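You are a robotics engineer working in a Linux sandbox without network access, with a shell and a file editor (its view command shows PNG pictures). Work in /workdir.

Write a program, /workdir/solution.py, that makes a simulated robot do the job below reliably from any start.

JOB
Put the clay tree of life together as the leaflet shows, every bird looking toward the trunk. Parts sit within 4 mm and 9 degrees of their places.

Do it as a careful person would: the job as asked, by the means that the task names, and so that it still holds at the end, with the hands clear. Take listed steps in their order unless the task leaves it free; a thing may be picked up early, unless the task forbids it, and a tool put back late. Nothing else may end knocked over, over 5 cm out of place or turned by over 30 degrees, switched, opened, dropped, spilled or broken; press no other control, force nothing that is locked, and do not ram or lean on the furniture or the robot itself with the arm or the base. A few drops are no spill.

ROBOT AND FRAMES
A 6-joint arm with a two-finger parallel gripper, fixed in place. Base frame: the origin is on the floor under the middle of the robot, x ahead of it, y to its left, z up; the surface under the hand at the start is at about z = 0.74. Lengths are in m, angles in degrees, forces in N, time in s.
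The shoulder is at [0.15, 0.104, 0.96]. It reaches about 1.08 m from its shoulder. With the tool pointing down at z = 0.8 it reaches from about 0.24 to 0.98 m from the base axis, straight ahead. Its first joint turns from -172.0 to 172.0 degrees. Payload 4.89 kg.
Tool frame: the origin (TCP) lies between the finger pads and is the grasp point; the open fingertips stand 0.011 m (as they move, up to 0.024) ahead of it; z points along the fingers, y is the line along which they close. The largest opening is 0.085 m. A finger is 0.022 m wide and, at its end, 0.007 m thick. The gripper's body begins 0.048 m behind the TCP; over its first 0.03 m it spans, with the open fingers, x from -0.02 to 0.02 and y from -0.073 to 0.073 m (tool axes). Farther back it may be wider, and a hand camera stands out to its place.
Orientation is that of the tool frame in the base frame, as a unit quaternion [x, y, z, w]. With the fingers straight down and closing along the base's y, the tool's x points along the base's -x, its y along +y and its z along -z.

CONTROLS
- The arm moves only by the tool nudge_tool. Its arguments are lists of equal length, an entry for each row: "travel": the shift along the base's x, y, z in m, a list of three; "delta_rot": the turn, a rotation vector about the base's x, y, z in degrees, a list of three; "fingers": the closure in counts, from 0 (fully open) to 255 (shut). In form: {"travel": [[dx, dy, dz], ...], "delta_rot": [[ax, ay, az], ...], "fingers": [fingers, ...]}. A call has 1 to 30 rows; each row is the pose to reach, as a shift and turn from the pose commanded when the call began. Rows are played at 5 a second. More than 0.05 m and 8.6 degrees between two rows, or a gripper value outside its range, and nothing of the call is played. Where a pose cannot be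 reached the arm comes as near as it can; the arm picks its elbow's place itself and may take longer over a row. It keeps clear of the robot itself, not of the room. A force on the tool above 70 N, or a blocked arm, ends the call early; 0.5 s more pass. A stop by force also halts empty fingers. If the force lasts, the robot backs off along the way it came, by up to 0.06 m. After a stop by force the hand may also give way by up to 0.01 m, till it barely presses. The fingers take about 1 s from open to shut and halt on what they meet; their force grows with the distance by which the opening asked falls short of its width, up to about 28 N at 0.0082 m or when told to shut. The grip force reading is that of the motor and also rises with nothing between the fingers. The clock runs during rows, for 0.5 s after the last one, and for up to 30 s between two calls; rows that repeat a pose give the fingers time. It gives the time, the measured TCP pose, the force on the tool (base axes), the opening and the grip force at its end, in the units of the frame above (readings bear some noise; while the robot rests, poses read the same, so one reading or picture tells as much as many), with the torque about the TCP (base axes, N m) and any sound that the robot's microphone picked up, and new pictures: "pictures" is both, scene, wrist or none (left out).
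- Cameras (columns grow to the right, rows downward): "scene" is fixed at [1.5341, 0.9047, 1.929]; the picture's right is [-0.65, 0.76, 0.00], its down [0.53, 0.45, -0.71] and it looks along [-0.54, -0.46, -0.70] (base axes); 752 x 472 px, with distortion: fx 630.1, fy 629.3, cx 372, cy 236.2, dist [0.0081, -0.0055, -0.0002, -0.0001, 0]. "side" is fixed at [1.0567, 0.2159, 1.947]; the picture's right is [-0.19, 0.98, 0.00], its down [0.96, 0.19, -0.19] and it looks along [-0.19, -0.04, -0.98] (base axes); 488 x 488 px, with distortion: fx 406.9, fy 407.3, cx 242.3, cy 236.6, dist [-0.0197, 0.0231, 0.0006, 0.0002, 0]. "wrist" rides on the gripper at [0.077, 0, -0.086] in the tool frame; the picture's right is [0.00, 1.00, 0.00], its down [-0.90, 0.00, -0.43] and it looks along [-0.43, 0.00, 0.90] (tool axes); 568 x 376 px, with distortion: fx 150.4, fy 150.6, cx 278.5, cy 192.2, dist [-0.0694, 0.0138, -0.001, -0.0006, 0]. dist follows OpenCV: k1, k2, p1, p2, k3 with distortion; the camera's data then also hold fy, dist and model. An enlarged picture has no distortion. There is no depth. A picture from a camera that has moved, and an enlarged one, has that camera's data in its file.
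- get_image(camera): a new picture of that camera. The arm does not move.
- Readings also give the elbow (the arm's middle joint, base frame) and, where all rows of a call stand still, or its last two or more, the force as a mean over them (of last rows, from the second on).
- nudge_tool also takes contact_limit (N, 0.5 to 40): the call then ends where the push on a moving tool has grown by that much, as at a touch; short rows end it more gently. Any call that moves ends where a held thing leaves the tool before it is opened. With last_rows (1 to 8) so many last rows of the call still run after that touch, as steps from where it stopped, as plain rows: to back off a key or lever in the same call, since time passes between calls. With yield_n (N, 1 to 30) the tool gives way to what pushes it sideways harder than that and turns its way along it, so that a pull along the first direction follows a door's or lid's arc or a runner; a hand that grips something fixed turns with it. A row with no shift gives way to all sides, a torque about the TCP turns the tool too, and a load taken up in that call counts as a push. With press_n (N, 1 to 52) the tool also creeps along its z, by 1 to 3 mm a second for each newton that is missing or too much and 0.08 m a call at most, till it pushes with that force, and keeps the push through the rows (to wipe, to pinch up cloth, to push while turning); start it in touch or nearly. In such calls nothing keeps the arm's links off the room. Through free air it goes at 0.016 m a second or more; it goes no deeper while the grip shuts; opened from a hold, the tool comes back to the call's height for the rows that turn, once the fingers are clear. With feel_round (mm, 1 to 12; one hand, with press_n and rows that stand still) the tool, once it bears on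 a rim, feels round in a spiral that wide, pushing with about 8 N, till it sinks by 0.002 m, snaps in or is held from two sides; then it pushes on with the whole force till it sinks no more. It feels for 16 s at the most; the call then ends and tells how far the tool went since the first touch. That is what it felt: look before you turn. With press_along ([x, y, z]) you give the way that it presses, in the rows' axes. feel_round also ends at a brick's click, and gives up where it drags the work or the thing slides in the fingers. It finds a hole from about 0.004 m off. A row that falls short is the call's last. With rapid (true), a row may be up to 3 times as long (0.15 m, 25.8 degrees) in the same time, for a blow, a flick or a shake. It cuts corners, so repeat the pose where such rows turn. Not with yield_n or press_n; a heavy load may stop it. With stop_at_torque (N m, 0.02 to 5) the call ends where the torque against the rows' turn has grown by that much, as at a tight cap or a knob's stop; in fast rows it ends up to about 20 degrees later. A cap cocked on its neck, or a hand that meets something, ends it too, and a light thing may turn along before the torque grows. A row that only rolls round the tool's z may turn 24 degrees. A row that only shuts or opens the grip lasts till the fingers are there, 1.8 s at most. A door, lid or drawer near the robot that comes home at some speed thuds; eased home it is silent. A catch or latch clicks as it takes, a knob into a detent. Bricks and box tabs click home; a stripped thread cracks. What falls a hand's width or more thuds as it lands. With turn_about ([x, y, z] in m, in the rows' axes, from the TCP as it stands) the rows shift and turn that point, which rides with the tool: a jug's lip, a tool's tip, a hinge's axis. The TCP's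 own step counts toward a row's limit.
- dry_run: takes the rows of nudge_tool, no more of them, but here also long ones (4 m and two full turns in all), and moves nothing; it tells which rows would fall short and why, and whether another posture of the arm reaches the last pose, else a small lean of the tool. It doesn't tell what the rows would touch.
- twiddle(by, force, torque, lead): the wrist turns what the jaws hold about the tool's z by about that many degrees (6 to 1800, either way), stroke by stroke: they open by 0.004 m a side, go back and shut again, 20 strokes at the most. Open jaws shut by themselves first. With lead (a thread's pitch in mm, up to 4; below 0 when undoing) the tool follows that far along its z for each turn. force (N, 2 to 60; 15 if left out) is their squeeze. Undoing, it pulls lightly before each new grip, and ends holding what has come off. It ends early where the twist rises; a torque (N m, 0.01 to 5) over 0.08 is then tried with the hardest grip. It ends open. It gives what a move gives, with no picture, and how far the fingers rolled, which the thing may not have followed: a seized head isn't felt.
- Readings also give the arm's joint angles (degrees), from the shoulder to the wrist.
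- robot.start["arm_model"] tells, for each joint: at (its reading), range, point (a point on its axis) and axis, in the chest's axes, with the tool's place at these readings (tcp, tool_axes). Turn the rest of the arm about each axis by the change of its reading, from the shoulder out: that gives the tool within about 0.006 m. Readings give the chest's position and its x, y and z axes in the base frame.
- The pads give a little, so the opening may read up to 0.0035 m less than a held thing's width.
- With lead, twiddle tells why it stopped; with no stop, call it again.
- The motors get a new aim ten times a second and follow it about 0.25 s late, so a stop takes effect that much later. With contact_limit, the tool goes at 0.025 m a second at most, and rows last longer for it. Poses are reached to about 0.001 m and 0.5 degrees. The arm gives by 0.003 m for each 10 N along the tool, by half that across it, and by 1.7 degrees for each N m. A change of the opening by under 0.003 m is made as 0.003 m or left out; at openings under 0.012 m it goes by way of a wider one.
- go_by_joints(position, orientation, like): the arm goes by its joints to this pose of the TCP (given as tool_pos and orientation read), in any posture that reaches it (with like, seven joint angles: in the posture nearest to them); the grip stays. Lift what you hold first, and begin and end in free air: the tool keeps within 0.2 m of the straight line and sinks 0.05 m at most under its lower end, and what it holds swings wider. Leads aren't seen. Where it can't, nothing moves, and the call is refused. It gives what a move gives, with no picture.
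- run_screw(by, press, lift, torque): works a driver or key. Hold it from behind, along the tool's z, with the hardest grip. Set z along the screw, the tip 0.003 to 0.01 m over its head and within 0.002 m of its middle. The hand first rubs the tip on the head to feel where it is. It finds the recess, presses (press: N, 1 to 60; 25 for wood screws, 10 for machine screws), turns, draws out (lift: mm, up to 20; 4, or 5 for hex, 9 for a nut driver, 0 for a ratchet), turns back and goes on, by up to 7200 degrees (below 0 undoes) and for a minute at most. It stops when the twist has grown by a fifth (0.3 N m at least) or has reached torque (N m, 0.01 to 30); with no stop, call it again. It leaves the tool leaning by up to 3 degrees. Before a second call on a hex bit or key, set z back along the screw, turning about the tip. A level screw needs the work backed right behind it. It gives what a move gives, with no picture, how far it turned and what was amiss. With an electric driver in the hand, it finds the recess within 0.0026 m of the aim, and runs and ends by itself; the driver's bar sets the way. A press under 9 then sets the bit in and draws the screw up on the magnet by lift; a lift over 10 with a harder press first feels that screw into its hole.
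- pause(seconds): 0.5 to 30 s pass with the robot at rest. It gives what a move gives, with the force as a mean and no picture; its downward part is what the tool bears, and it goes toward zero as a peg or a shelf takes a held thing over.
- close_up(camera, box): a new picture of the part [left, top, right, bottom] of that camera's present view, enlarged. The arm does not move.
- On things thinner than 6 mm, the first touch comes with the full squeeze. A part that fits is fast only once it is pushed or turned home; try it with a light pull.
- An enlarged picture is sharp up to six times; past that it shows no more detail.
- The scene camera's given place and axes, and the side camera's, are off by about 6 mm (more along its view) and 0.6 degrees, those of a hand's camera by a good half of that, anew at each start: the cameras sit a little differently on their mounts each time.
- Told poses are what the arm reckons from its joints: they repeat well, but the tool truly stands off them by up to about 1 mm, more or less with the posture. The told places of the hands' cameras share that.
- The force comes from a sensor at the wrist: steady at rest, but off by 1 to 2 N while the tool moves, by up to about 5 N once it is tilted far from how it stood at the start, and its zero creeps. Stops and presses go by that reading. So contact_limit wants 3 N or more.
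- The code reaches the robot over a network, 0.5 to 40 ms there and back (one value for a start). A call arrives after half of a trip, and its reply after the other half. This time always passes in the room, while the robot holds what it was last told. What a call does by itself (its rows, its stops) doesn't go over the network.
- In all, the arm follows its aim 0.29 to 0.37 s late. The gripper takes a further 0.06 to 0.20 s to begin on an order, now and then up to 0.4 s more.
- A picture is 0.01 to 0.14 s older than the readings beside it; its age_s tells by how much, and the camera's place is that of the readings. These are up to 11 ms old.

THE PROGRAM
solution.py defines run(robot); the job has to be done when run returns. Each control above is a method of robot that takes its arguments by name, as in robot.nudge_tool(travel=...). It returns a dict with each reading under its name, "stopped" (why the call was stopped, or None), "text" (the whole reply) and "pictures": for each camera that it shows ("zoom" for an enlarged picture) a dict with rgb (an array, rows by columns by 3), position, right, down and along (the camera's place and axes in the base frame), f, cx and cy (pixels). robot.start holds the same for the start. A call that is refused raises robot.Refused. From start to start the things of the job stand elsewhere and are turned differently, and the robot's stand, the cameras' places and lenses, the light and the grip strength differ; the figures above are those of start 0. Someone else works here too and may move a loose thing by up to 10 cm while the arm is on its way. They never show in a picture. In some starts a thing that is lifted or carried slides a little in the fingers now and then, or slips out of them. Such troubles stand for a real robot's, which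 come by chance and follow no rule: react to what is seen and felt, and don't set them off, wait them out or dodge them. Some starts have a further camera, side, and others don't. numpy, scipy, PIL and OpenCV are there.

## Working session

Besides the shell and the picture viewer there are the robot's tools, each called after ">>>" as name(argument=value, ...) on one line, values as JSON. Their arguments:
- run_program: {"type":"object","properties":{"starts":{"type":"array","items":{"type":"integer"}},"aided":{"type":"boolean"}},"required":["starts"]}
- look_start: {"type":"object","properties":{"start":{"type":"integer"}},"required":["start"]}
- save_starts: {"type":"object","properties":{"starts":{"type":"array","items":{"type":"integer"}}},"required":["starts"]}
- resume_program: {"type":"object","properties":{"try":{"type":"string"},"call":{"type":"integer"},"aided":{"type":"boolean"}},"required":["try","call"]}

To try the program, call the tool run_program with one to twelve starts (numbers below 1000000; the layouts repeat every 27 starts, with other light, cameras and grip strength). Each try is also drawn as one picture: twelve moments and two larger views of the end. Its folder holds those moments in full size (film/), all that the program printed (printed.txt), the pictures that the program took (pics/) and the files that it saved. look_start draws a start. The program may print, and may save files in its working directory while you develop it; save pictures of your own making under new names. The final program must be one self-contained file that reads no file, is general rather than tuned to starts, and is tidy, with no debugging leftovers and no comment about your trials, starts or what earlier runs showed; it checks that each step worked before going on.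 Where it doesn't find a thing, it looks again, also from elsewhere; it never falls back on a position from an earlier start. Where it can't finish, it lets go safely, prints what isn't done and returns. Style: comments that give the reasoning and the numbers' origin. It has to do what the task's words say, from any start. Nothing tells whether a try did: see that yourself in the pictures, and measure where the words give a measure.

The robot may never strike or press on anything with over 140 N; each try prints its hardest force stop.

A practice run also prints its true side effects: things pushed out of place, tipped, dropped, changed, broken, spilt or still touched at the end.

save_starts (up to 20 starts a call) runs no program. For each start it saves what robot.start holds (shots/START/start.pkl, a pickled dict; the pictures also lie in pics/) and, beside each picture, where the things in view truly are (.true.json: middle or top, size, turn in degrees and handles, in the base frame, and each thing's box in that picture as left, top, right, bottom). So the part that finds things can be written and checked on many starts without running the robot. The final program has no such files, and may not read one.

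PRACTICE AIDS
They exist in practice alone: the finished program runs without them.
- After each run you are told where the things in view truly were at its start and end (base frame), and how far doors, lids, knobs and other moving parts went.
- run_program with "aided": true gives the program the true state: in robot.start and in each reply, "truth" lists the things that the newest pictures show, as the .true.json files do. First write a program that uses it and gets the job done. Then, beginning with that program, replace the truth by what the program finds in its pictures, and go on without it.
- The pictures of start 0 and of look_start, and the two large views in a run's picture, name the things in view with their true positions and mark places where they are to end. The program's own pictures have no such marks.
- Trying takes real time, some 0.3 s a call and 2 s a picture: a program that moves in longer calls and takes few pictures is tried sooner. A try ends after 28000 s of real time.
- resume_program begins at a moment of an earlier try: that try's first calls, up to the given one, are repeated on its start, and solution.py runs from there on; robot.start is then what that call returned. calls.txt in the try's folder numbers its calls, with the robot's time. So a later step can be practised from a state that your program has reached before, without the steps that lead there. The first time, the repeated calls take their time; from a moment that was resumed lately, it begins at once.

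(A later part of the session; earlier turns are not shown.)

```bash
cd /workdir; ls; ls dev; cat /tmp/pa.txt | head -80; ps aux | grep python | head; wc -l solution.py dev/p*.py
```

```text
dev
mont.py
pics
runs
shots
show_true.py
solution.py
start0
a1.py
a2.py
a3.py
a4.py
a5.py
a6.py
bak
base0.py
base1.py
boards.pkl
colours0.py
core.py
devlib.py
ex1.py
ex2.py
ex3.py
ex4.py
ex5.py
foot1.pkl
hooks.py
hooks_ex.py
hooks_meas.py
ik_test.py
m1.py
m2.py
m3.py
m4.py
m5.py
m6.py
m7.py
make.py
measure.py
p1_geom.py
p2_shapes.py
p2a_colours.py
p3_vision.py
p4_body.py
p5_scene.py
p6_plan.py
p7_arm.py
p8_job.py
rv.py
sa.pkl
sb.pkl
shapes1.pkl
shapes2.pkl
sheet.py
t_detect.py
t_false.py
t_plan.py
t_scenes.py
t_why.py
fk/ik 8.881784197001252e-14
--- layout 0
EARLY orange flower 0 (np.float64(2.4), 210, -30, 0.018000000000000002, 2, array([-0.38, -0.02,  0.  ])) 1.5
short trunk      5.2s TREE c=0.1 az=195 p=0 w=34 roll 30>87
long bough       0.0s TREE c=0.1 az=0 p=0 w=12 roll -101>-78
pink flower      0.1s TREE c=0.1 az=180 p=0 w=18 roll 118>105
pink flower      0.0s TREE c=0.1 az=0 p=0 w=18 roll -57>-82
blue bird        0.1s TREE c=0.1 az=0 p=0 w=18 roll 74>109
blue bird        0.0s TREE c=0.2 az=0 p=0 w=18 roll -138>-86
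cup              0.3s TREE c=0.1 az=300 p=0 w=28 roll 25>112
cup              0.3s TREE c=0.4 az=30 p=10 w=28 roll -38>-86
tall trunk       1.9s TREE c=0.4 az=240 p=-10 w=34 roll 14>44
short bough      0.0s TREE c=0.1 az=0 p=0 w=12 roll -59>-78
orange flower    0.1s TREE c=0.1 az=180 p=0 w=18 roll 11>105
orange flower    1.5s BOARD c=1.5 az=195 p=-20 w=18 m=2 tilt=0 r=0.95 | TREE c=0.2 az=0 p=0 w=18 roll -132>-82
white bird       0.1s TREE c=0.1 az=0 p=0 w=18 roll 101>109
white bird       1.9s BOARD c=2.2 az=180 p=-30 w=18 m=0 tilt=0 r=1.00 | TREE c=0.5 az=0 p=0 w=18 roll 168>-86
sun              0.1s TREE c=0.1 az=0 p=0 w=14 roll -25>-78
candle           1.6s TREE c=0.5 az=240 p=-10 w=14 roll 129>115
candle           1.1s TREE c=0.4 az=30 p=-10 w=14 roll -68>-93
--- layout 2
short trunk      1.4s TREE c=0.1 az=0 p=0 w=34 roll -26>-76
long bough       0.0s TREE c=0.1 az=0 p=0 w=12 roll -104>-76
pink flower      0.1s TREE c=0.1 az=180 p=0 w=18 roll 90>108
pink flower      0.0s TREE c=0.1 az=0 p=0 w=18 roll 15>-81
blue bird        0.1s TREE c=0.1 az=0 p=0 w=18 roll 79>112
blue bird        0.0s TREE c=0.3 az=0 p=0 w=18 roll 98>-85
cup              0.3s TREE c=0.1 az=225 p=0 w=28 roll 112>115
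cup              1.9s TURN c=1.2 az=270 p=-110 w=28 m=0 tilt=115 r=0.84 | BOARD c=2.9 az=90 p=70 w=28 m=0 tilt=115 r=0.72 | TREE c=0.1 az=150 p=0 w=28 roll 16>-89
tall trunk       1.1s TREE c=0.1 az=300 p=0 w=34 roll 36>-16
short bough      0.0s TREE c=0.1 az=0 p=0 w=12 roll -59>-76
orange flower    0.1s TREE c=0.1 az=180 p=0 w=18 roll 26>108
orange flower    0.2s TREE c=2.7 az=180 p=20 w=18 roll -132>-71
white bird       0.3s TREE c=0.1 az=0 p=0 w=18 roll 113>111
white bird       0.2s TREE c=1.7 az=180 p=20 w=18 roll 35>86
sun              0.1s TREE c=0.1 az=0 p=0 w=14 roll -43>-76
candle           1.8s TREE c=0.5 az=240 p=-10 w=14 roll 136>119
candle           1.1s TREE c=0.4 az=45 p=-10 w=14 roll -68>-94
--- layout 3
EARLY cup 0 (np.float64(0.1), 0, 0, 0.028, 0, array([0.16, 0.02, 0.  ])) 0.3
short trunk      9.6s TREE c=0.0 az=0 p=0 w=34 roll -12>15
long bough       0.0s TREE c=0.2 az=0 p=0 w=12 roll -109>-165
pink flower      0.1s TREE c=0.0 az=180 p=0 w=18 roll -3>16
pink flower      0.0s TREE c=0.2 az=0 p=0 w=18 roll -102>-166
blue bird        0.1s TREE c=0.1 az=0 p=0 w=18 roll -38>17
blue bird        0.0s TREE c=0.2 az=0 p=0 w=18 roll -101>-167
cup              0.0s TREE c=0.0 az=30 p=0 w=28 roll 15>19
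cup              0.3s TREE c=0.2 az=0 p=0 w=28 roll 21>-168
tall trunk       1.3s TREE c=0.1 az=255 p=0 w=34 roll 27>120
short bough      0.0s TREE c=0.1 az=0 p=0 w=12 roll -39>15
orange flower    0.1s TREE c=0.0 az=0 p=0 w=18 roll 22>16
orange flower    0.0s TREE c=0.2 az=0 p=0 w=18 roll -88>-166
white bird       0.1s TREE c=0.4 az=0 p=0 w=18 roll -149>17
white bird       0.1s TREE c=0.6 az=0 p=10 w=18 roll 23>-167
sun              0.1s TREE c=0.1 az=180 p=0 w=14 roll 54>15
candle           3.2s TREE c=0.5 az=60 p=-10 w=14 roll -53>20
candle           6.0s BOARD c=0.8 az=345 p=-20 w=14 m=0 tilt=0 r=0.75 | TREE c=1.0 az=135 p=20 w=14 roll 5>10
--- layout 4
EARLY white bird 0 (np.float64(0.1), 0, 0, 0.018000000000000002, 0, array([-0.18, -0.1 , -0.  ])) 0.0
short trunk      5.0s TREE c=0.1 az=210 p=0 w=34 roll 27>68
long bough       0.0s TREE c=0.2 az=0 p=0 w=12 roll -110>-82
pink flower      0.1s TREE c=0.1 az=180 p=0 w=18 roll 83>103
pink flower      0.0s TREE c=0.2 az=0 p=0 w=18 roll -138>-86
blue bird        0.1s TREE c=0.1 az=0 p=0 w=18 roll 114>107
blue bird        0.0s TREE c=0.1 az=0 p=0 w=18 roll -77>-91
cup              0.5s TREE c=0.1 az=225 p=0 w=28 roll 109>110
cup              0.2s TREE c=0.4 az=0 p=10 w=28 roll -2>-91
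tall trunk       0.8s TREE c=0.1 az=0 p=0 w=34 roll 10>98
short bough      0.0s TREE c=0.1 az=0 p=0 w=12 roll -56>-82
orange flower    0.0s TREE c=0.1 az=0 p=0 w=18 roll 4>103
orange flower    9.0s STUCK | [ 0.47  -0.023 -0.005]
white bird       0.1s TREE c=0.2 az=0 p=0 w=18 roll 128>106
white bird       0.1s TREE c=0.1 az=0 p=0 w=18 roll -78>-91
sun              0.1s TREE c=0.1 az=180 p=0 w=14 roll 54>98
candle           1.3s TREE c=0.5 az=225 p=-10 w=14 roll 136>114
candle           0.7s TREE c=0.4 az=75 p=-10 w=14 roll -79>-100
--- layout 8
EARLY sun 0 (np.float64(0.7), 0, -20, 0.014199999999999999, 0, array([-0.38,  0.02,  0.  ])) 0.1
EARLY orange flower 0 (np.float64(1.0), 270, -10, 0.032, 1, array([-0.32,  0.06,  0.  ])) 0.0
EARLY orange flower 0 (np.float64(0.1), 180, 0, 0.018000000000000002, 0, array([0.14, 0.12, 0.  ])) 0.0
agent     3656  0.0  0.0   4320  2628 ?        S    02:21   0:00 grep python
  2155 solution.py
   208 dev/p1_geom.py
   177 dev/p2_shapes.py
    21 dev/p2a_colours.py
   275 dev/p3_vision.py
    86 dev/p4_body.py
   335 dev/p5_scene.py
   307 dev/p6_plan.py
   101 dev/p7_arm.py
   549 dev/p8_job.py
  4214 total
```

```bash
cd /workdir/dev; cat p8_job.py
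```

```text
# ---------------------------------------------------------------------------
# The job
# ---------------------------------------------------------------------------

class GiveUp(Exception):
    """Nothing more can be tried."""


def cube(point, half):
    return point + CORNERS * half


def about(point, axis, degrees):
    """A turn about an axis through a point."""
    return pose(point) @ turn(axis, degrees) @ pose(-point)


class Job:
    TABLE = 0.74  # as told; the foot later gives the board's true level
    # Where (mm; toward the trunk, and across) to aim at a joint, try by try. A bough that is
    # pressed tips outward, which mends an aim too far out but not one too far in.
    AIMS = [(-0.2, 0), (-0.2, 0), (-1, 0), (0.6, 0), (-0.2, 0.9), (-0.2, -0.9), (-1.8, 0), (1.4, 0)]

    def __init__(self, robot):
        self.robot, self.arm = robot, Arm(robot)
        self.scene = Scene(pose((2, 0, self.TABLE + BOARD_THICKNESS)))
        self.root = Slot('foot', None, 0, 0, 0)
        self.steps = leaflet_steps(self.root)
        self.move, self.grip = None, None  # the move under way, and its thing's pose in the tool frame
        self.cleared = set()  # the slots before which room has been made
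        self.strangers = 0  # how often something unknown was seen beside the part for this slot

    # ----- Getting about -----

    @property
    def load(self):
        return self.scene.held and (self.scene.held.shape, self.grip)

    def room(self):
        return Room(self.scene, self.arm.shoulder)

    def planner(self, thing, scene=None):
        return Planner(scene or self.scene, self.arm.shoulder, thing)

    def travel(self, goal, opening=None):
        """Goes to a pose in free air, if need be by way of poses above both ends. False if there is no way."""
        arm, room = self.arm, self.room()
        width = max(arm.width, opening or 0)
        for up, down in itertools.product((0, 0.05, 0.13), repeat=2):
            start, end = shifted(arm.aim, Z * up), shifted(goal, Z * down)
            if min(room.at(tool, width, self.load) for tool in (start, end)) < 0:
                continue
            path = room.route(start, end, width, self.load)
            if path:
                if opening:
                    arm.prepare_fingers(opening)
                arm.follow(path + [goal], 0.03 if self.load else 0.045)
                return True
        return False

    def go(self, goal, opening=None):
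        if not self.travel(goal, opening):
            raise Mishap('there is no free way for the hand')

    def look_from(self, point, distance, azimuth, zenith, points):
        """A list with one view of the points, taken from about that direction; empty if there is no such place."""
        arm = self.arm
        opening = arm.width if self.load else WIDTHS[-1] * MM
        places = self.room().viewpoints(point, distance, azimuth, zenith, arm.mount[:3, 3], opening)
        for tool in itertools.islice(places, 6):
            if self.travel(tool, None if self.load else opening):
                return [arm.look(points, self.load)]
        return []

    # ----- Finding things -----

    def overview(self, round_):
        """Views of the whole board and the table round it; each round looks from other sides."""
        board = self.scene.board
        plans = ([(x, 0, 90, 15) for x in (-0.36, -0.12, 0.12, 0.36)],
                 [(x, 0, 90 - 70 * np.sign(x), 25) for x in (-0.48, -0.27, -0.09, 0.09, 0.27, 0.48)],
                 [(x, -0.05, 90 + 90 * np.sign(x), 38) for x in (-0.5, -0.3, -0.05, 0.05, 0.3, 0.5)])
        plan = plans[round_][::1 if apply(inverse(board), self.arm.tool[:3, 3])[0] < 0 else -1]
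        return [view for x, y, azimuth, zenith in plan for view in
                self.look_from(apply(board, (x, y, 0)), 0.43, heading(board[:3, 0]) + azimuth, zenith,
                               apply(board, (x, y, 0) + CORNERS * (0.19, 0.23, 0)))]

    def locate_board(self):
        """From the fixed cameras or, failing that, with the hand's camera from high above."""
        level, arm = self.scene.level, self.arm
        views = [View(picture) for name, picture in self.robot.start['pictures'].items() if name != 'wrist']
        for pan in (None, 0, 40, -40):
            if pan is not None:
                self.go(shifted(turn(Z, pan) @ pose((0.55, 0, 0.25), DOWN), arm.shoulder))
                views.append(View(self.robot.get_image(camera='wrist')['pictures']['wrist']))
            board = find_board(views, level)
            if board is not None:
                return board
        raise GiveUp('the board was not found')

    def fit_board(self, views):
        scene = self.scene
        info = trust((30, 30, 0.01), (0.01, 0.01, 3))
        scene.board = fit(BOARD, scene.board, views, scene.screens(), (25, 12, 6, 3), info=info).place
        scene.leaflet = find_leaflet(views, scene.board).place

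    def views_round_foot(self):
        foot, ahead = self.scene.foot, heading(self.scene.board[:3, 1])
        sides = ((-140, 28), (-70, 8), (0, 25), (70, 8), (140, 25))
        sides = sides[::1 if Posture(self.arm.tool, self.arm.shoulder).angles[5] > 0 else -1]
        return [view for turned, zenith in sides for view in
                self.look_from(foot.centre, 0.24, ahead + turned, zenith, cube(foot.centre, (0.065, 0.065, 0.03)))]

    def calibrate_on_foot(self):
        """Measures the foot and the camera's mount together. False unless all views agree."""
        arm, foot, views = self.arm, self.scene.foot, self.views_round_foot()
        place, correction = calibrate(foot.shape, foot.place, views, arm.correction)
        agreements = [fit(foot.shape, place, [view], (), (1,), info=trust(0.01, 0.01)).agreement for view in views]
        if len(views) < 3 or min(agreements) < 0.6:
            return False
        foot.place, arm.correction = tenon_direction(upright(place), views), correction
        foot.slot, self.root.thing = self.root, foot
        return True

    def first_survey(self):
        """Finds the board, the leaflet and the foot, sets the camera right on the foot, and finds the parts."""
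        arm, scene = self.arm, self.scene
        arm.follow([shifted(arm.aim, Z * max(self.TABLE + 0.38 - arm.aim[2, 3], 0))])  # above the leaflet
        scene.board = self.locate_board()
        for round_ in (0, 0, 1, 2):
            views = self.overview(round_)
            arm.grey[:] = board_grey(views, scene.board)
            self.fit_board(views)
            scene.things = []
            scene.search(views, [self.root.kind])
            if scene.foot and self.calibrate_on_foot():
                break
        else:
            raise GiveUp('the foot was not found')
        for view in views:
            view.camera = view.told @ arm.correction
        scene.board[2, 3] = scene.foot.place[2, 3]
        self.fit_board(views)
        self.survey(views)

    def survey(self, views):
        """Finds the loose parts in an overview, and looks from other sides for any that are missing."""
        scene = self.scene
        scene.drop_vanished(views)
        scene.search(views, scene.missing())
        for round_ in (1, 2):
            if scene.missing():
                scene.search(self.overview(round_), scene.missing())

    def inspect(self, thing):
        """Settles what a doubtful thing is and how it lies, from two sides."""
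        scene, half = self.scene, thing.shape.radius + 25 * MM
        toward = heading(self.arm.shoulder - thing.centre)
        distance = max(0.22, 2.2 * thing.shape.radius)
        views = [view for turned in (-50, 50) for view in
                 self.look_from(thing.centre, distance, toward + turned, 32, cube(thing.centre, (half, half, 0.02)))]
        scene.things.remove(thing)
        merit, place = scene.find_one(thing.kind, scene.clues(views), thing.centre)
        if merit < 0.68:
            scene.phantoms.append(thing)
            raise Mishap(f'what looked like the {thing.kind.name} is not')
        thing.place, thing.views, thing.doubtful = place, views, False
        scene.things.append(thing)

    def look_at(self, thing):
        half = min(thing.shape.radius, 0.1) + 12 * MM
        return self.arm.look(cube(thing.centre, (half, half, thing.shape.centre[2])))

    def confirm(self, thing):
        """Measures a loose thing from where the hand waits over it."""
        scene, kind, view = self.scene, thing.kind, self.look_at(thing)
        others, standing = scene.later([thing]), thing.tilt < 2
        clues = others.clues([view])
        spins = np.arange(0, kind.symmetry or 1, 180 if 'bough' in kind.name else 45) if standing else [0]
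        merit, place = highest(others.judge(thing.shape, thing.place @ turn(Z, spin), clues, others.shapes(),
                                            (5, 3, 2, 1), standing) for spin in spins)
        if merit < 0.7:
            scene.things.remove(thing)
            raise Mishap(f'the {kind.name} is no longer where it was')
        if not standing:
            place = scene.settle(thing.shape, place, [view] + thing.views, others.shapes(), (2, 1), False).place
        thing.place = place
        self.mind_strangers(view, thing.centre)

    def mind_strangers(self, view, point):
        """Asks for a new survey, though not time and again, if something unknown is near a point."""
        if self.strangers < 1 and self.scene.has_stranger(view, point):
            self.strangers += 1
            raise Mishap('something has come into the way')

    # ----- Taking and setting down -----

    def take(self, move):
        """Picks the thing up. False if it turned out to stand so that the move needs a new plan."""
        arm, scene, thing, grasp = self.arm, self.scene, move.thing, move.grasp
        planned = thing.place
        self.go(shifted(planned @ grasp.tool, move.way), grasp.opening)
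        self.confirm(thing)
        distance, turned = apart(planned, thing.place)
        if distance > 5 * MM or turned > 15 or self.planner(thing).access(grasp)[1] is None:
            return False
        above = shifted(thing.place @ grasp.tool, move.way)
        arm.follow([above], 0.01)
        try:
            grip = self.close_on(move)
        except Mishap:
            arm.move_fingers(grasp.opening)
            arm.follow([above], 0.015)
            raise
        finally:
            scene.things.remove(thing)
        scene.held, self.move, self.grip, thing.views = thing, move, grip, []
        arm.follow([shifted(arm.aim, move.way)], 0.012)
        return True

    def close_on(self, move):
        """Brings the fingers round the thing and shuts them; returns its pose in the tool frame.
        A last look just before the fingers get there shows whether it has been moved meanwhile."""
        arm, thing, grasp = self.arm, move.thing, move.grasp
        tool = thing.place @ grasp.tool
        for goal in (shifted(tool, unit(move.way) * min(grasp.overlap + 10 * MM, 0.08)), tool):
            if arm.feel(goal, 4 * MM, 4) and apart(arm.tool, goal)[0] > 2 * MM:
                raise Mishap(f'the hand met something on its way to the {thing.kind.name}')
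            if goal is not tool:
                found = fit(thing.shape, thing.place, [self.look_at(thing)], self.scene.shapes(thing), (2, 1),
                            info=trust(1, 1))
                if found.count > 60 and found.agreement < 0.35:
                    raise Mishap(f'the {thing.kind.name} is no longer where it was')
        grip = inverse(arm.tool) @ thing.place
        arm.move_fingers(0)
        if not grasp.holds_at(arm.width):
            raise Mishap(f'the fingers missed the {thing.kind.name}')
        return grip

    def look_at_load(self, points):
        """Measures how the thing sits in the fingers, in a view that takes in these points too;
        returns the view and the share of matching edges. One view hardly tells a shift toward the
        camera from a slide down the fingers, so the height is let go only where the rest won't fit."""
        arm, shape = self.arm, self.scene.held.shape
        near = shape.points[abs(shape.points[:, 0]) < 0.055][::7]
        view = arm.look(np.vstack([apply(arm.tool @ self.grip, 1.15 * (near - shape.centre) + shape.centre), points]))
        expected = view.hand @ self.grip
        frame = turn(Z, heading(view.hand[:3, 1]) - 90)  # upright, with y along the closing
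        firm, slid, free = (fit(shape, expected, [view], (), spans, info=trust(shift, tilt, frame))
                            for spans, shift, tilt in (((2, 1), (1, 1, 0.03), (0.7, 0.7, 3)),
                                                       ((8, 5, 3, 2, 1), (0.1, 1, 5), (0.7, 0.7, 3)),
                                                       ((8, 5, 3, 2, 1), (3, 2, 4), (3, 10, 12))))
        strayed = abs((firm.place - expected)[:3, 3] @ frame[:3, 0]) > 0.9 * MM
        merits = [firm.agreement - 0.06 * strayed, slid.agreement - 0.04, free.agreement - 0.08]
        found = (firm, slid, free)[np.argmax(merits)]
        if found.agreement > 0.35:
            self.grip = inverse(view.hand) @ found.place
        view.screens.append((shape, view.hand @ self.grip))
        return view, found.agreement

    def let_go(self, rise):
        arm, scene, thing = self.arm, self.scene, self.scene.held
        thing.place = arm.tool @ self.grip
        arm.move_fingers(self.move.grasp.opening)
        scene.things.append(thing)
        scene.held = None
        arm.follow([shifted(arm.aim, Z * rise)], 0.012)

    def set_down(self, move):
        """Puts the thing in the fingers on the board."""
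        arm, scene, thing = self.arm, self.scene, self.scene.held
        self.go(shifted(move.goal @ inverse(self.grip), Z * LIFT))
        spot = apply(move.goal, thing.shape.centre)
        self.mind_strangers(self.look_at_load(cube(spot, (0.03, 0.03, 0)))[0], spot)
        tool = move.goal @ inverse(self.grip)
        if self.room().at(tool, arm.width) < 0:  # it has slid so that the hand can't stand it straight
            tool = shifted(move.goal @ move.grasp.tool, Z * 5 * MM)
        arm.follow([shifted(tool, Z * LIFT)], 0.01)
        if not arm.feel(shifted(tool, Z * 4 * MM), 4 * MM, 4):
            arm.feel(shifted(tool, -Z * 6 * MM), 0.6 * MM, 3)
        if arm.tool[2, 3] > tool[2, 3] + 8 * MM or not self.move.grasp.holds_at(arm.width):
            arm.follow([shifted(tool, Z * LIFT)], 0.015)
            raise Mishap(f'the {thing.kind.name} could not be set down')
        self.let_go(LIFT)
        thing.place = scene.rested(thing.shape, thing.place if thing.tilt > 30 else upright(thing.place))
        self.confirm(thing)

    # ----- Measuring the tree -----

    def relocate(self, slot, place):
        """Gives a part on the tree a new pose, and takes along what it carries."""
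        change = place @ inverse(slot.thing.place)
        for other in [self.root] + self.steps:
            if other.thing and other.rests_on(slot):
                other.thing.place = change @ other.thing.place

    def refit(self, slot, views):
        """Measures a part on the tree and returns the share of its edges that match. It stands
        level at the height that the parts below give it, which one view could not tell as well.
        A bough may have swung by some degrees in the play of its joints."""
        thing, start = slot.thing, upright(slot.thing.place)
        if slot.parent:
            start[2, 3] = slot.seat()[2, 3]
        best = None
        for twist in (0, 2, -2, 4, -4) if 'bough' in thing.kind.name else (0,):
            self.relocate(slot, start @ turn(Z, twist))
            found = fit(thing.shape, thing.place, views, self.scene.shapes(thing), (4, 2, 1),
                        info=trust((0.5, 0.5, 0.03), (0.03, 0.03, 2)))
            best = found if best is None or found.agreement > best.agreement + 0.05 else best
            if best.agreement > 0.75:
                break
        self.relocate(slot, best.place if best.agreement > 0.35 else start)
        return best.agreement if best.count > 20 else 0.5  # what is hidden is taken on trust

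    def views_of_tree(self):
        """Views of the whole tree from both of its broad sides."""
        foot = self.scene.foot.place
        top = max(slot.thing.centre[2] for slot in [self.root] + self.steps if slot.thing) - foot[2, 3] + 0.04
        box = apply(foot, cube(Z * top / 2, (0.16, 0.04, top / 2)))
        return [view for side in (90, -90) for view in
                self.look_from(apply(foot, Z * top * 0.6), 0.3, heading(foot[:3, 0]) + side, 42, box)]

    def follow_tree(self, views):
        """Finds the foot anew after it has been moved, and its spin by the parts on it."""
        scene, foot = self.scene, self.scene.foot
        tree = [slot.thing for slot in [self.root] + self.steps if slot.thing]
        others = scene.later(tree)
        merit, place = others.find_one(foot.kind, others.clues(views))
        if merit < 0.5:
            raise GiveUp('the foot was not found again')
        self.relocate(self.root, place)
        views = self.views_of_tree() if tree[1:] else self.views_round_foot()
        self.refit(self.root, views)

        def match(place):
            change = place @ inverse(foot.place)
            return sum(fit(t.shape, change @ t.place, views, (), (3, 2), info=trust(1, 1)).agreement for t in tree[1:])

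        spun = [foot.place @ turn(Z, spin) for spin in range(0, 360, 30)]
        self.relocate(self.root, max(spun, key=match) if tree[1:] else tenon_direction(foot.place, views))

    def audit(self):
        """Checks every part on the tree from two sides against the job's 4 mm and 9 degrees, and
        empties the slots that fail. A part that left the fingers may have dropped into its slot."""
        scene, views = self.scene, self.views_of_tree()
        due = self.due()
        if due and due.parent.thing and due.kind in scene.missing():
            self.register(due, Thing(due.kind, due.seat()))
            scene.things.append(due.thing)
        faults = []
        for slot in [slot for slot in self.steps if slot.thing]:
            thing = slot.thing
            if slot.parent.thing:
                self.refit(slot, views)
                found = fit(thing.shape, thing.place, views, scene.shapes(thing), (4, 2, 1), info=trust(3, 3))
                seen = found.agreement > 0.35 or (found.count < 40 and slot is not due)
                if seen and slot.admits(found.place):
                    continue
            scene.things.remove(thing)
            slot.thing = None
            faults += [slot.kind.name] * (slot is not due)
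        return faults

    # ----- Building -----

    def due(self):
        return next((slot for slot in self.steps if slot.thing is None), None)

    def register(self, slot, thing):
        slot.thing, thing.slot = thing, slot

    def mount(self, move, slot):
        """Puts the thing in the fingers into its slot."""
        arm, thing, grasp = self.arm, self.scene.held, move.grasp
        way_round = turn(Z, heading((inverse(slot.seat()) @ move.goal)[:3, 0]))
        height = hover_height(thing.kind, grasp)
        for aim in self.AIMS:
            tool = slot.seat() @ way_round @ inverse(self.grip)
            # A pitched hand waits back along its fingers, or the part would hide its seat.
            if not (grasp.pitch > 0 and self.travel(shifted(tool, tool[:3, 2] * height / tool[2, 2]))):
                self.go(shifted(tool, Z * height))
            view, agreement = self.look_at_load(cube(slot.seat()[:3, 3], (0.022, 0.022, 0.012)))
            if agreement < 0.35:
                raise Mishap(f'the {thing.kind.name} is not in the fingers as it should be')
            if self.refit(slot.parent, [view]) < 0.35:
                raise Mishap(f'the {slot.parent.kind.name} is no longer where it was')
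            tool = slot.seat() @ way_round @ inverse(self.grip)
            inward = unit((self.scene.foot.place - slot.seat())[:3, 3] * (1, 1, 0)) if slot.lever else X
            tool = shifted(tool, (aim[0] * inward + aim[1] * np.cross(Z, inward)) * MM)
            if self.room().along(tool, grasp.opening, Z * height) < 0.5 * MM:
                raise Mishap(f'the {thing.kind.name} has slid too far in the fingers')
            arm.follow([shifted(tool, Z * height)], 0.015)
            if self.insert(tool, slot):
                break
            arm.follow([shifted(tool, Z * height)], 0.012)
        else:
            raise Mishap(f'the {thing.kind.name} would not go in')
        self.register(slot, thing)
        self.let_go(height)
        if self.refit(slot, [self.look_at(thing)]) < 0.35 or not slot.admits(thing.place):
            raise Mishap(f'the {thing.kind.name} does not sit right')

    def insert(self, tool, slot):
        """Lowers the part onto its joint; True if it went all the way. The push lets the bevels
        guide it, and stays at a third of what tips the foot (12 N at the long bough's end)."""
        arm = self.arm
        arm.home_in(shifted(tool, Z * (slot.depth + 2 * MM)))
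        arm.feel(shifted(tool, -Z * MM), 0.8 * MM, np.interp(slot.lever, (0.05, 0.135), (8, 4)))
        gap = arm.tool[2, 3] - tool[2, 3]
        return gap < 4 * MM and self.move.grasp.holds_at(arm.width) and (slot.lever < 0.06 or self.is_on(slot, gap))

    def is_on(self, slot, gap):
        """Far out, a part that misses its joint just tips the tree in the play of its joints,
        and the hand feels nothing. So a view has to tell whether the part below has given way."""
        scene, below, seat = self.scene, slot.parent.thing, slot.seat()[:3, 3]
        view = self.arm.look(cube(seat + Z * 0.015, (0.06, 0.06, 0.02)), self.load)
        pivot = scene.foot.place[:3, 3] + Z * 0.6 * (seat[2] - scene.level)
        fits = []
        for drop in (-gap, slot.depth - gap):
            tipped = about(pivot, unit(np.cross(Z, seat - pivot)), np.degrees(drop / slot.lever))
            others = [(t.shape, tipped @ t.place) for t in scene.things if t.slot and t is not below]
            fits.append(fit(below.shape, tipped @ below.place, [view], others, (2, 1),
                            info=trust((1, 1, 0.03), (0.03, 0.03, 2))))
        return fits[0].count < 25 or fits[0].agreement > fits[1].agreement + 0.15

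    def shift(self, things):
        """Moves one of these things to a free place on the board; False if none can be moved."""
        things = [thing for thing in things if thing.shifts < 4]
        moves = [self.planner(thing).onto_board() for thing in things]
        if not any(moves):
            moves = [self.planner(thing).turned_over_board() for thing in things if thing.tilt > 30]
        if not any(moves):
            return False
        move = min(filter(None, moves), key=lambda move: move.cost + move.thing.shifts)
        if self.take(move):
            move.thing.shifts += 1
            self.set_down(move)
        return True

    def make_room(self):
        """Moves away a loose part that the tree would hang over by the time of its turn; False if there is none."""
        scene = self.scene
        for thing in scene.loose():
            last = max(i for i, slot in enumerate(self.steps) if slot.kind is thing.kind)
            tree = [Thing(slot.kind, slot.seat()) for slot in self.steps[:last] if slot.thing is None]
            rest = [other for other in scene.loose() if other is not thing]
            if abs(apply(inverse(scene.foot.place), thing.centre)[1]) < 0.13 and thing.shifts < 2:
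                cost = self.planner(thing, scene.later(rest, tree)).grasp_cost(4)
                if cost > self.planner(thing, scene.later(rest)).grasp_cost(3) + 1 and self.shift([thing]):
                    return True
        return False

    def advance(self, slot):
        """Does the next thing that brings a part into this slot."""
        scene = self.scene
        for thing in scene.loose():
            if thing.doubtful:
                return self.inspect(thing)
        if 'trunk' in slot.kind.name and slot not in self.cleared:
            if self.make_room():
                return
            self.cleared.add(slot)
            faults = self.audit() if slot.parent is not self.root else []  # the last chance to mend the lower tier
            if faults:
                raise Mishap(f'the {faults[0]} is not in its place')
        things = scene.loose(slot.kind)
        if not things:
            raise Mishap(f'the {slot.kind.name} was not found')
        moves = [self.planner(thing).onto_tree(slot) for thing in things]
        if any(moves):
            move = min(filter(None, moves), key=lambda move: move.cost)
            if self.take(move):
                self.mount(move, slot)
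                self.strangers = 0
                print(f'Placed the {slot.kind.name}.')
        elif not self.shift(things) and not any(self.shift([other]) for other in scene.neighbours(things)):
            raise GiveUp(f'the {slot.kind.name} cannot be taken')

    def empty_hand(self):
        """Sets down what the fingers still hold."""
        arm, scene = self.arm, self.scene
        if scene.held:
            scene.held.place = arm.tool @ self.grip
            move = self.planner(scene.held).out_of_hand(self.move)
            if move is None:
                raise GiveUp(f'there is no room to set the {scene.held.kind.name} down')
            self.set_down(move)

    def recover(self):
        """Takes stock after a mishap: the fingers, the foot, the tree and the table."""
        arm, scene = self.arm, self.scene
        if scene.held:
            arm.move_fingers(0)
            if not self.move.grasp.holds_at(arm.width):
                scene.held = None
        views = self.overview(0)
        if self.refit(self.root, views) < 0.6:
            self.follow_tree(views)
        if self.steps[0].thing or self.steps[0].kind in scene.missing():
            self.audit()
        self.survey(views)
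        self.empty_hand()

    def build(self):
        self.first_survey()
        mishaps = dict.fromkeys(self.steps + [None], 0)
        troubled = False
        for _ in range(120):
            slot = self.due()
            try:
                if troubled:
                    self.recover()
                elif slot:
                    self.advance(slot)
                else:
                    faults = self.audit()
                    if not faults:
                        return
                    raise Mishap(f'the {faults[0]} is not in its place')
                troubled = False
            except Mishap as mishap:
                mishaps[slot] += 1
                if mishaps[slot] > 6:
                    raise GiveUp(mishap)
                print(f'Looking again: {mishap}.')
                troubled = True
        raise GiveUp('it took too many tries')

    def withdraw(self):
        """Leaves the hand empty, and high above everything."""
        arm = self.arm
        self.empty_hand()
        self.travel(shifted(arm.aim, Z * max(self.scene.level + 0.4 - arm.aim[2, 3], 0)))


def run(robot):
    job = Job(robot)
    try:
        job.build()
        print('The tree is complete.')
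    except (GiveUp, Mishap) as reason:
        left = ', '.join(slot.kind.name for slot in job.steps if slot.thing is None)
        print(f'Stopped because {reason}. Not placed: {left}.')
    try:
        job.withdraw()
    except (GiveUp, Mishap) as reason:
        print(f'The hand could not withdraw: {reason}.')
```

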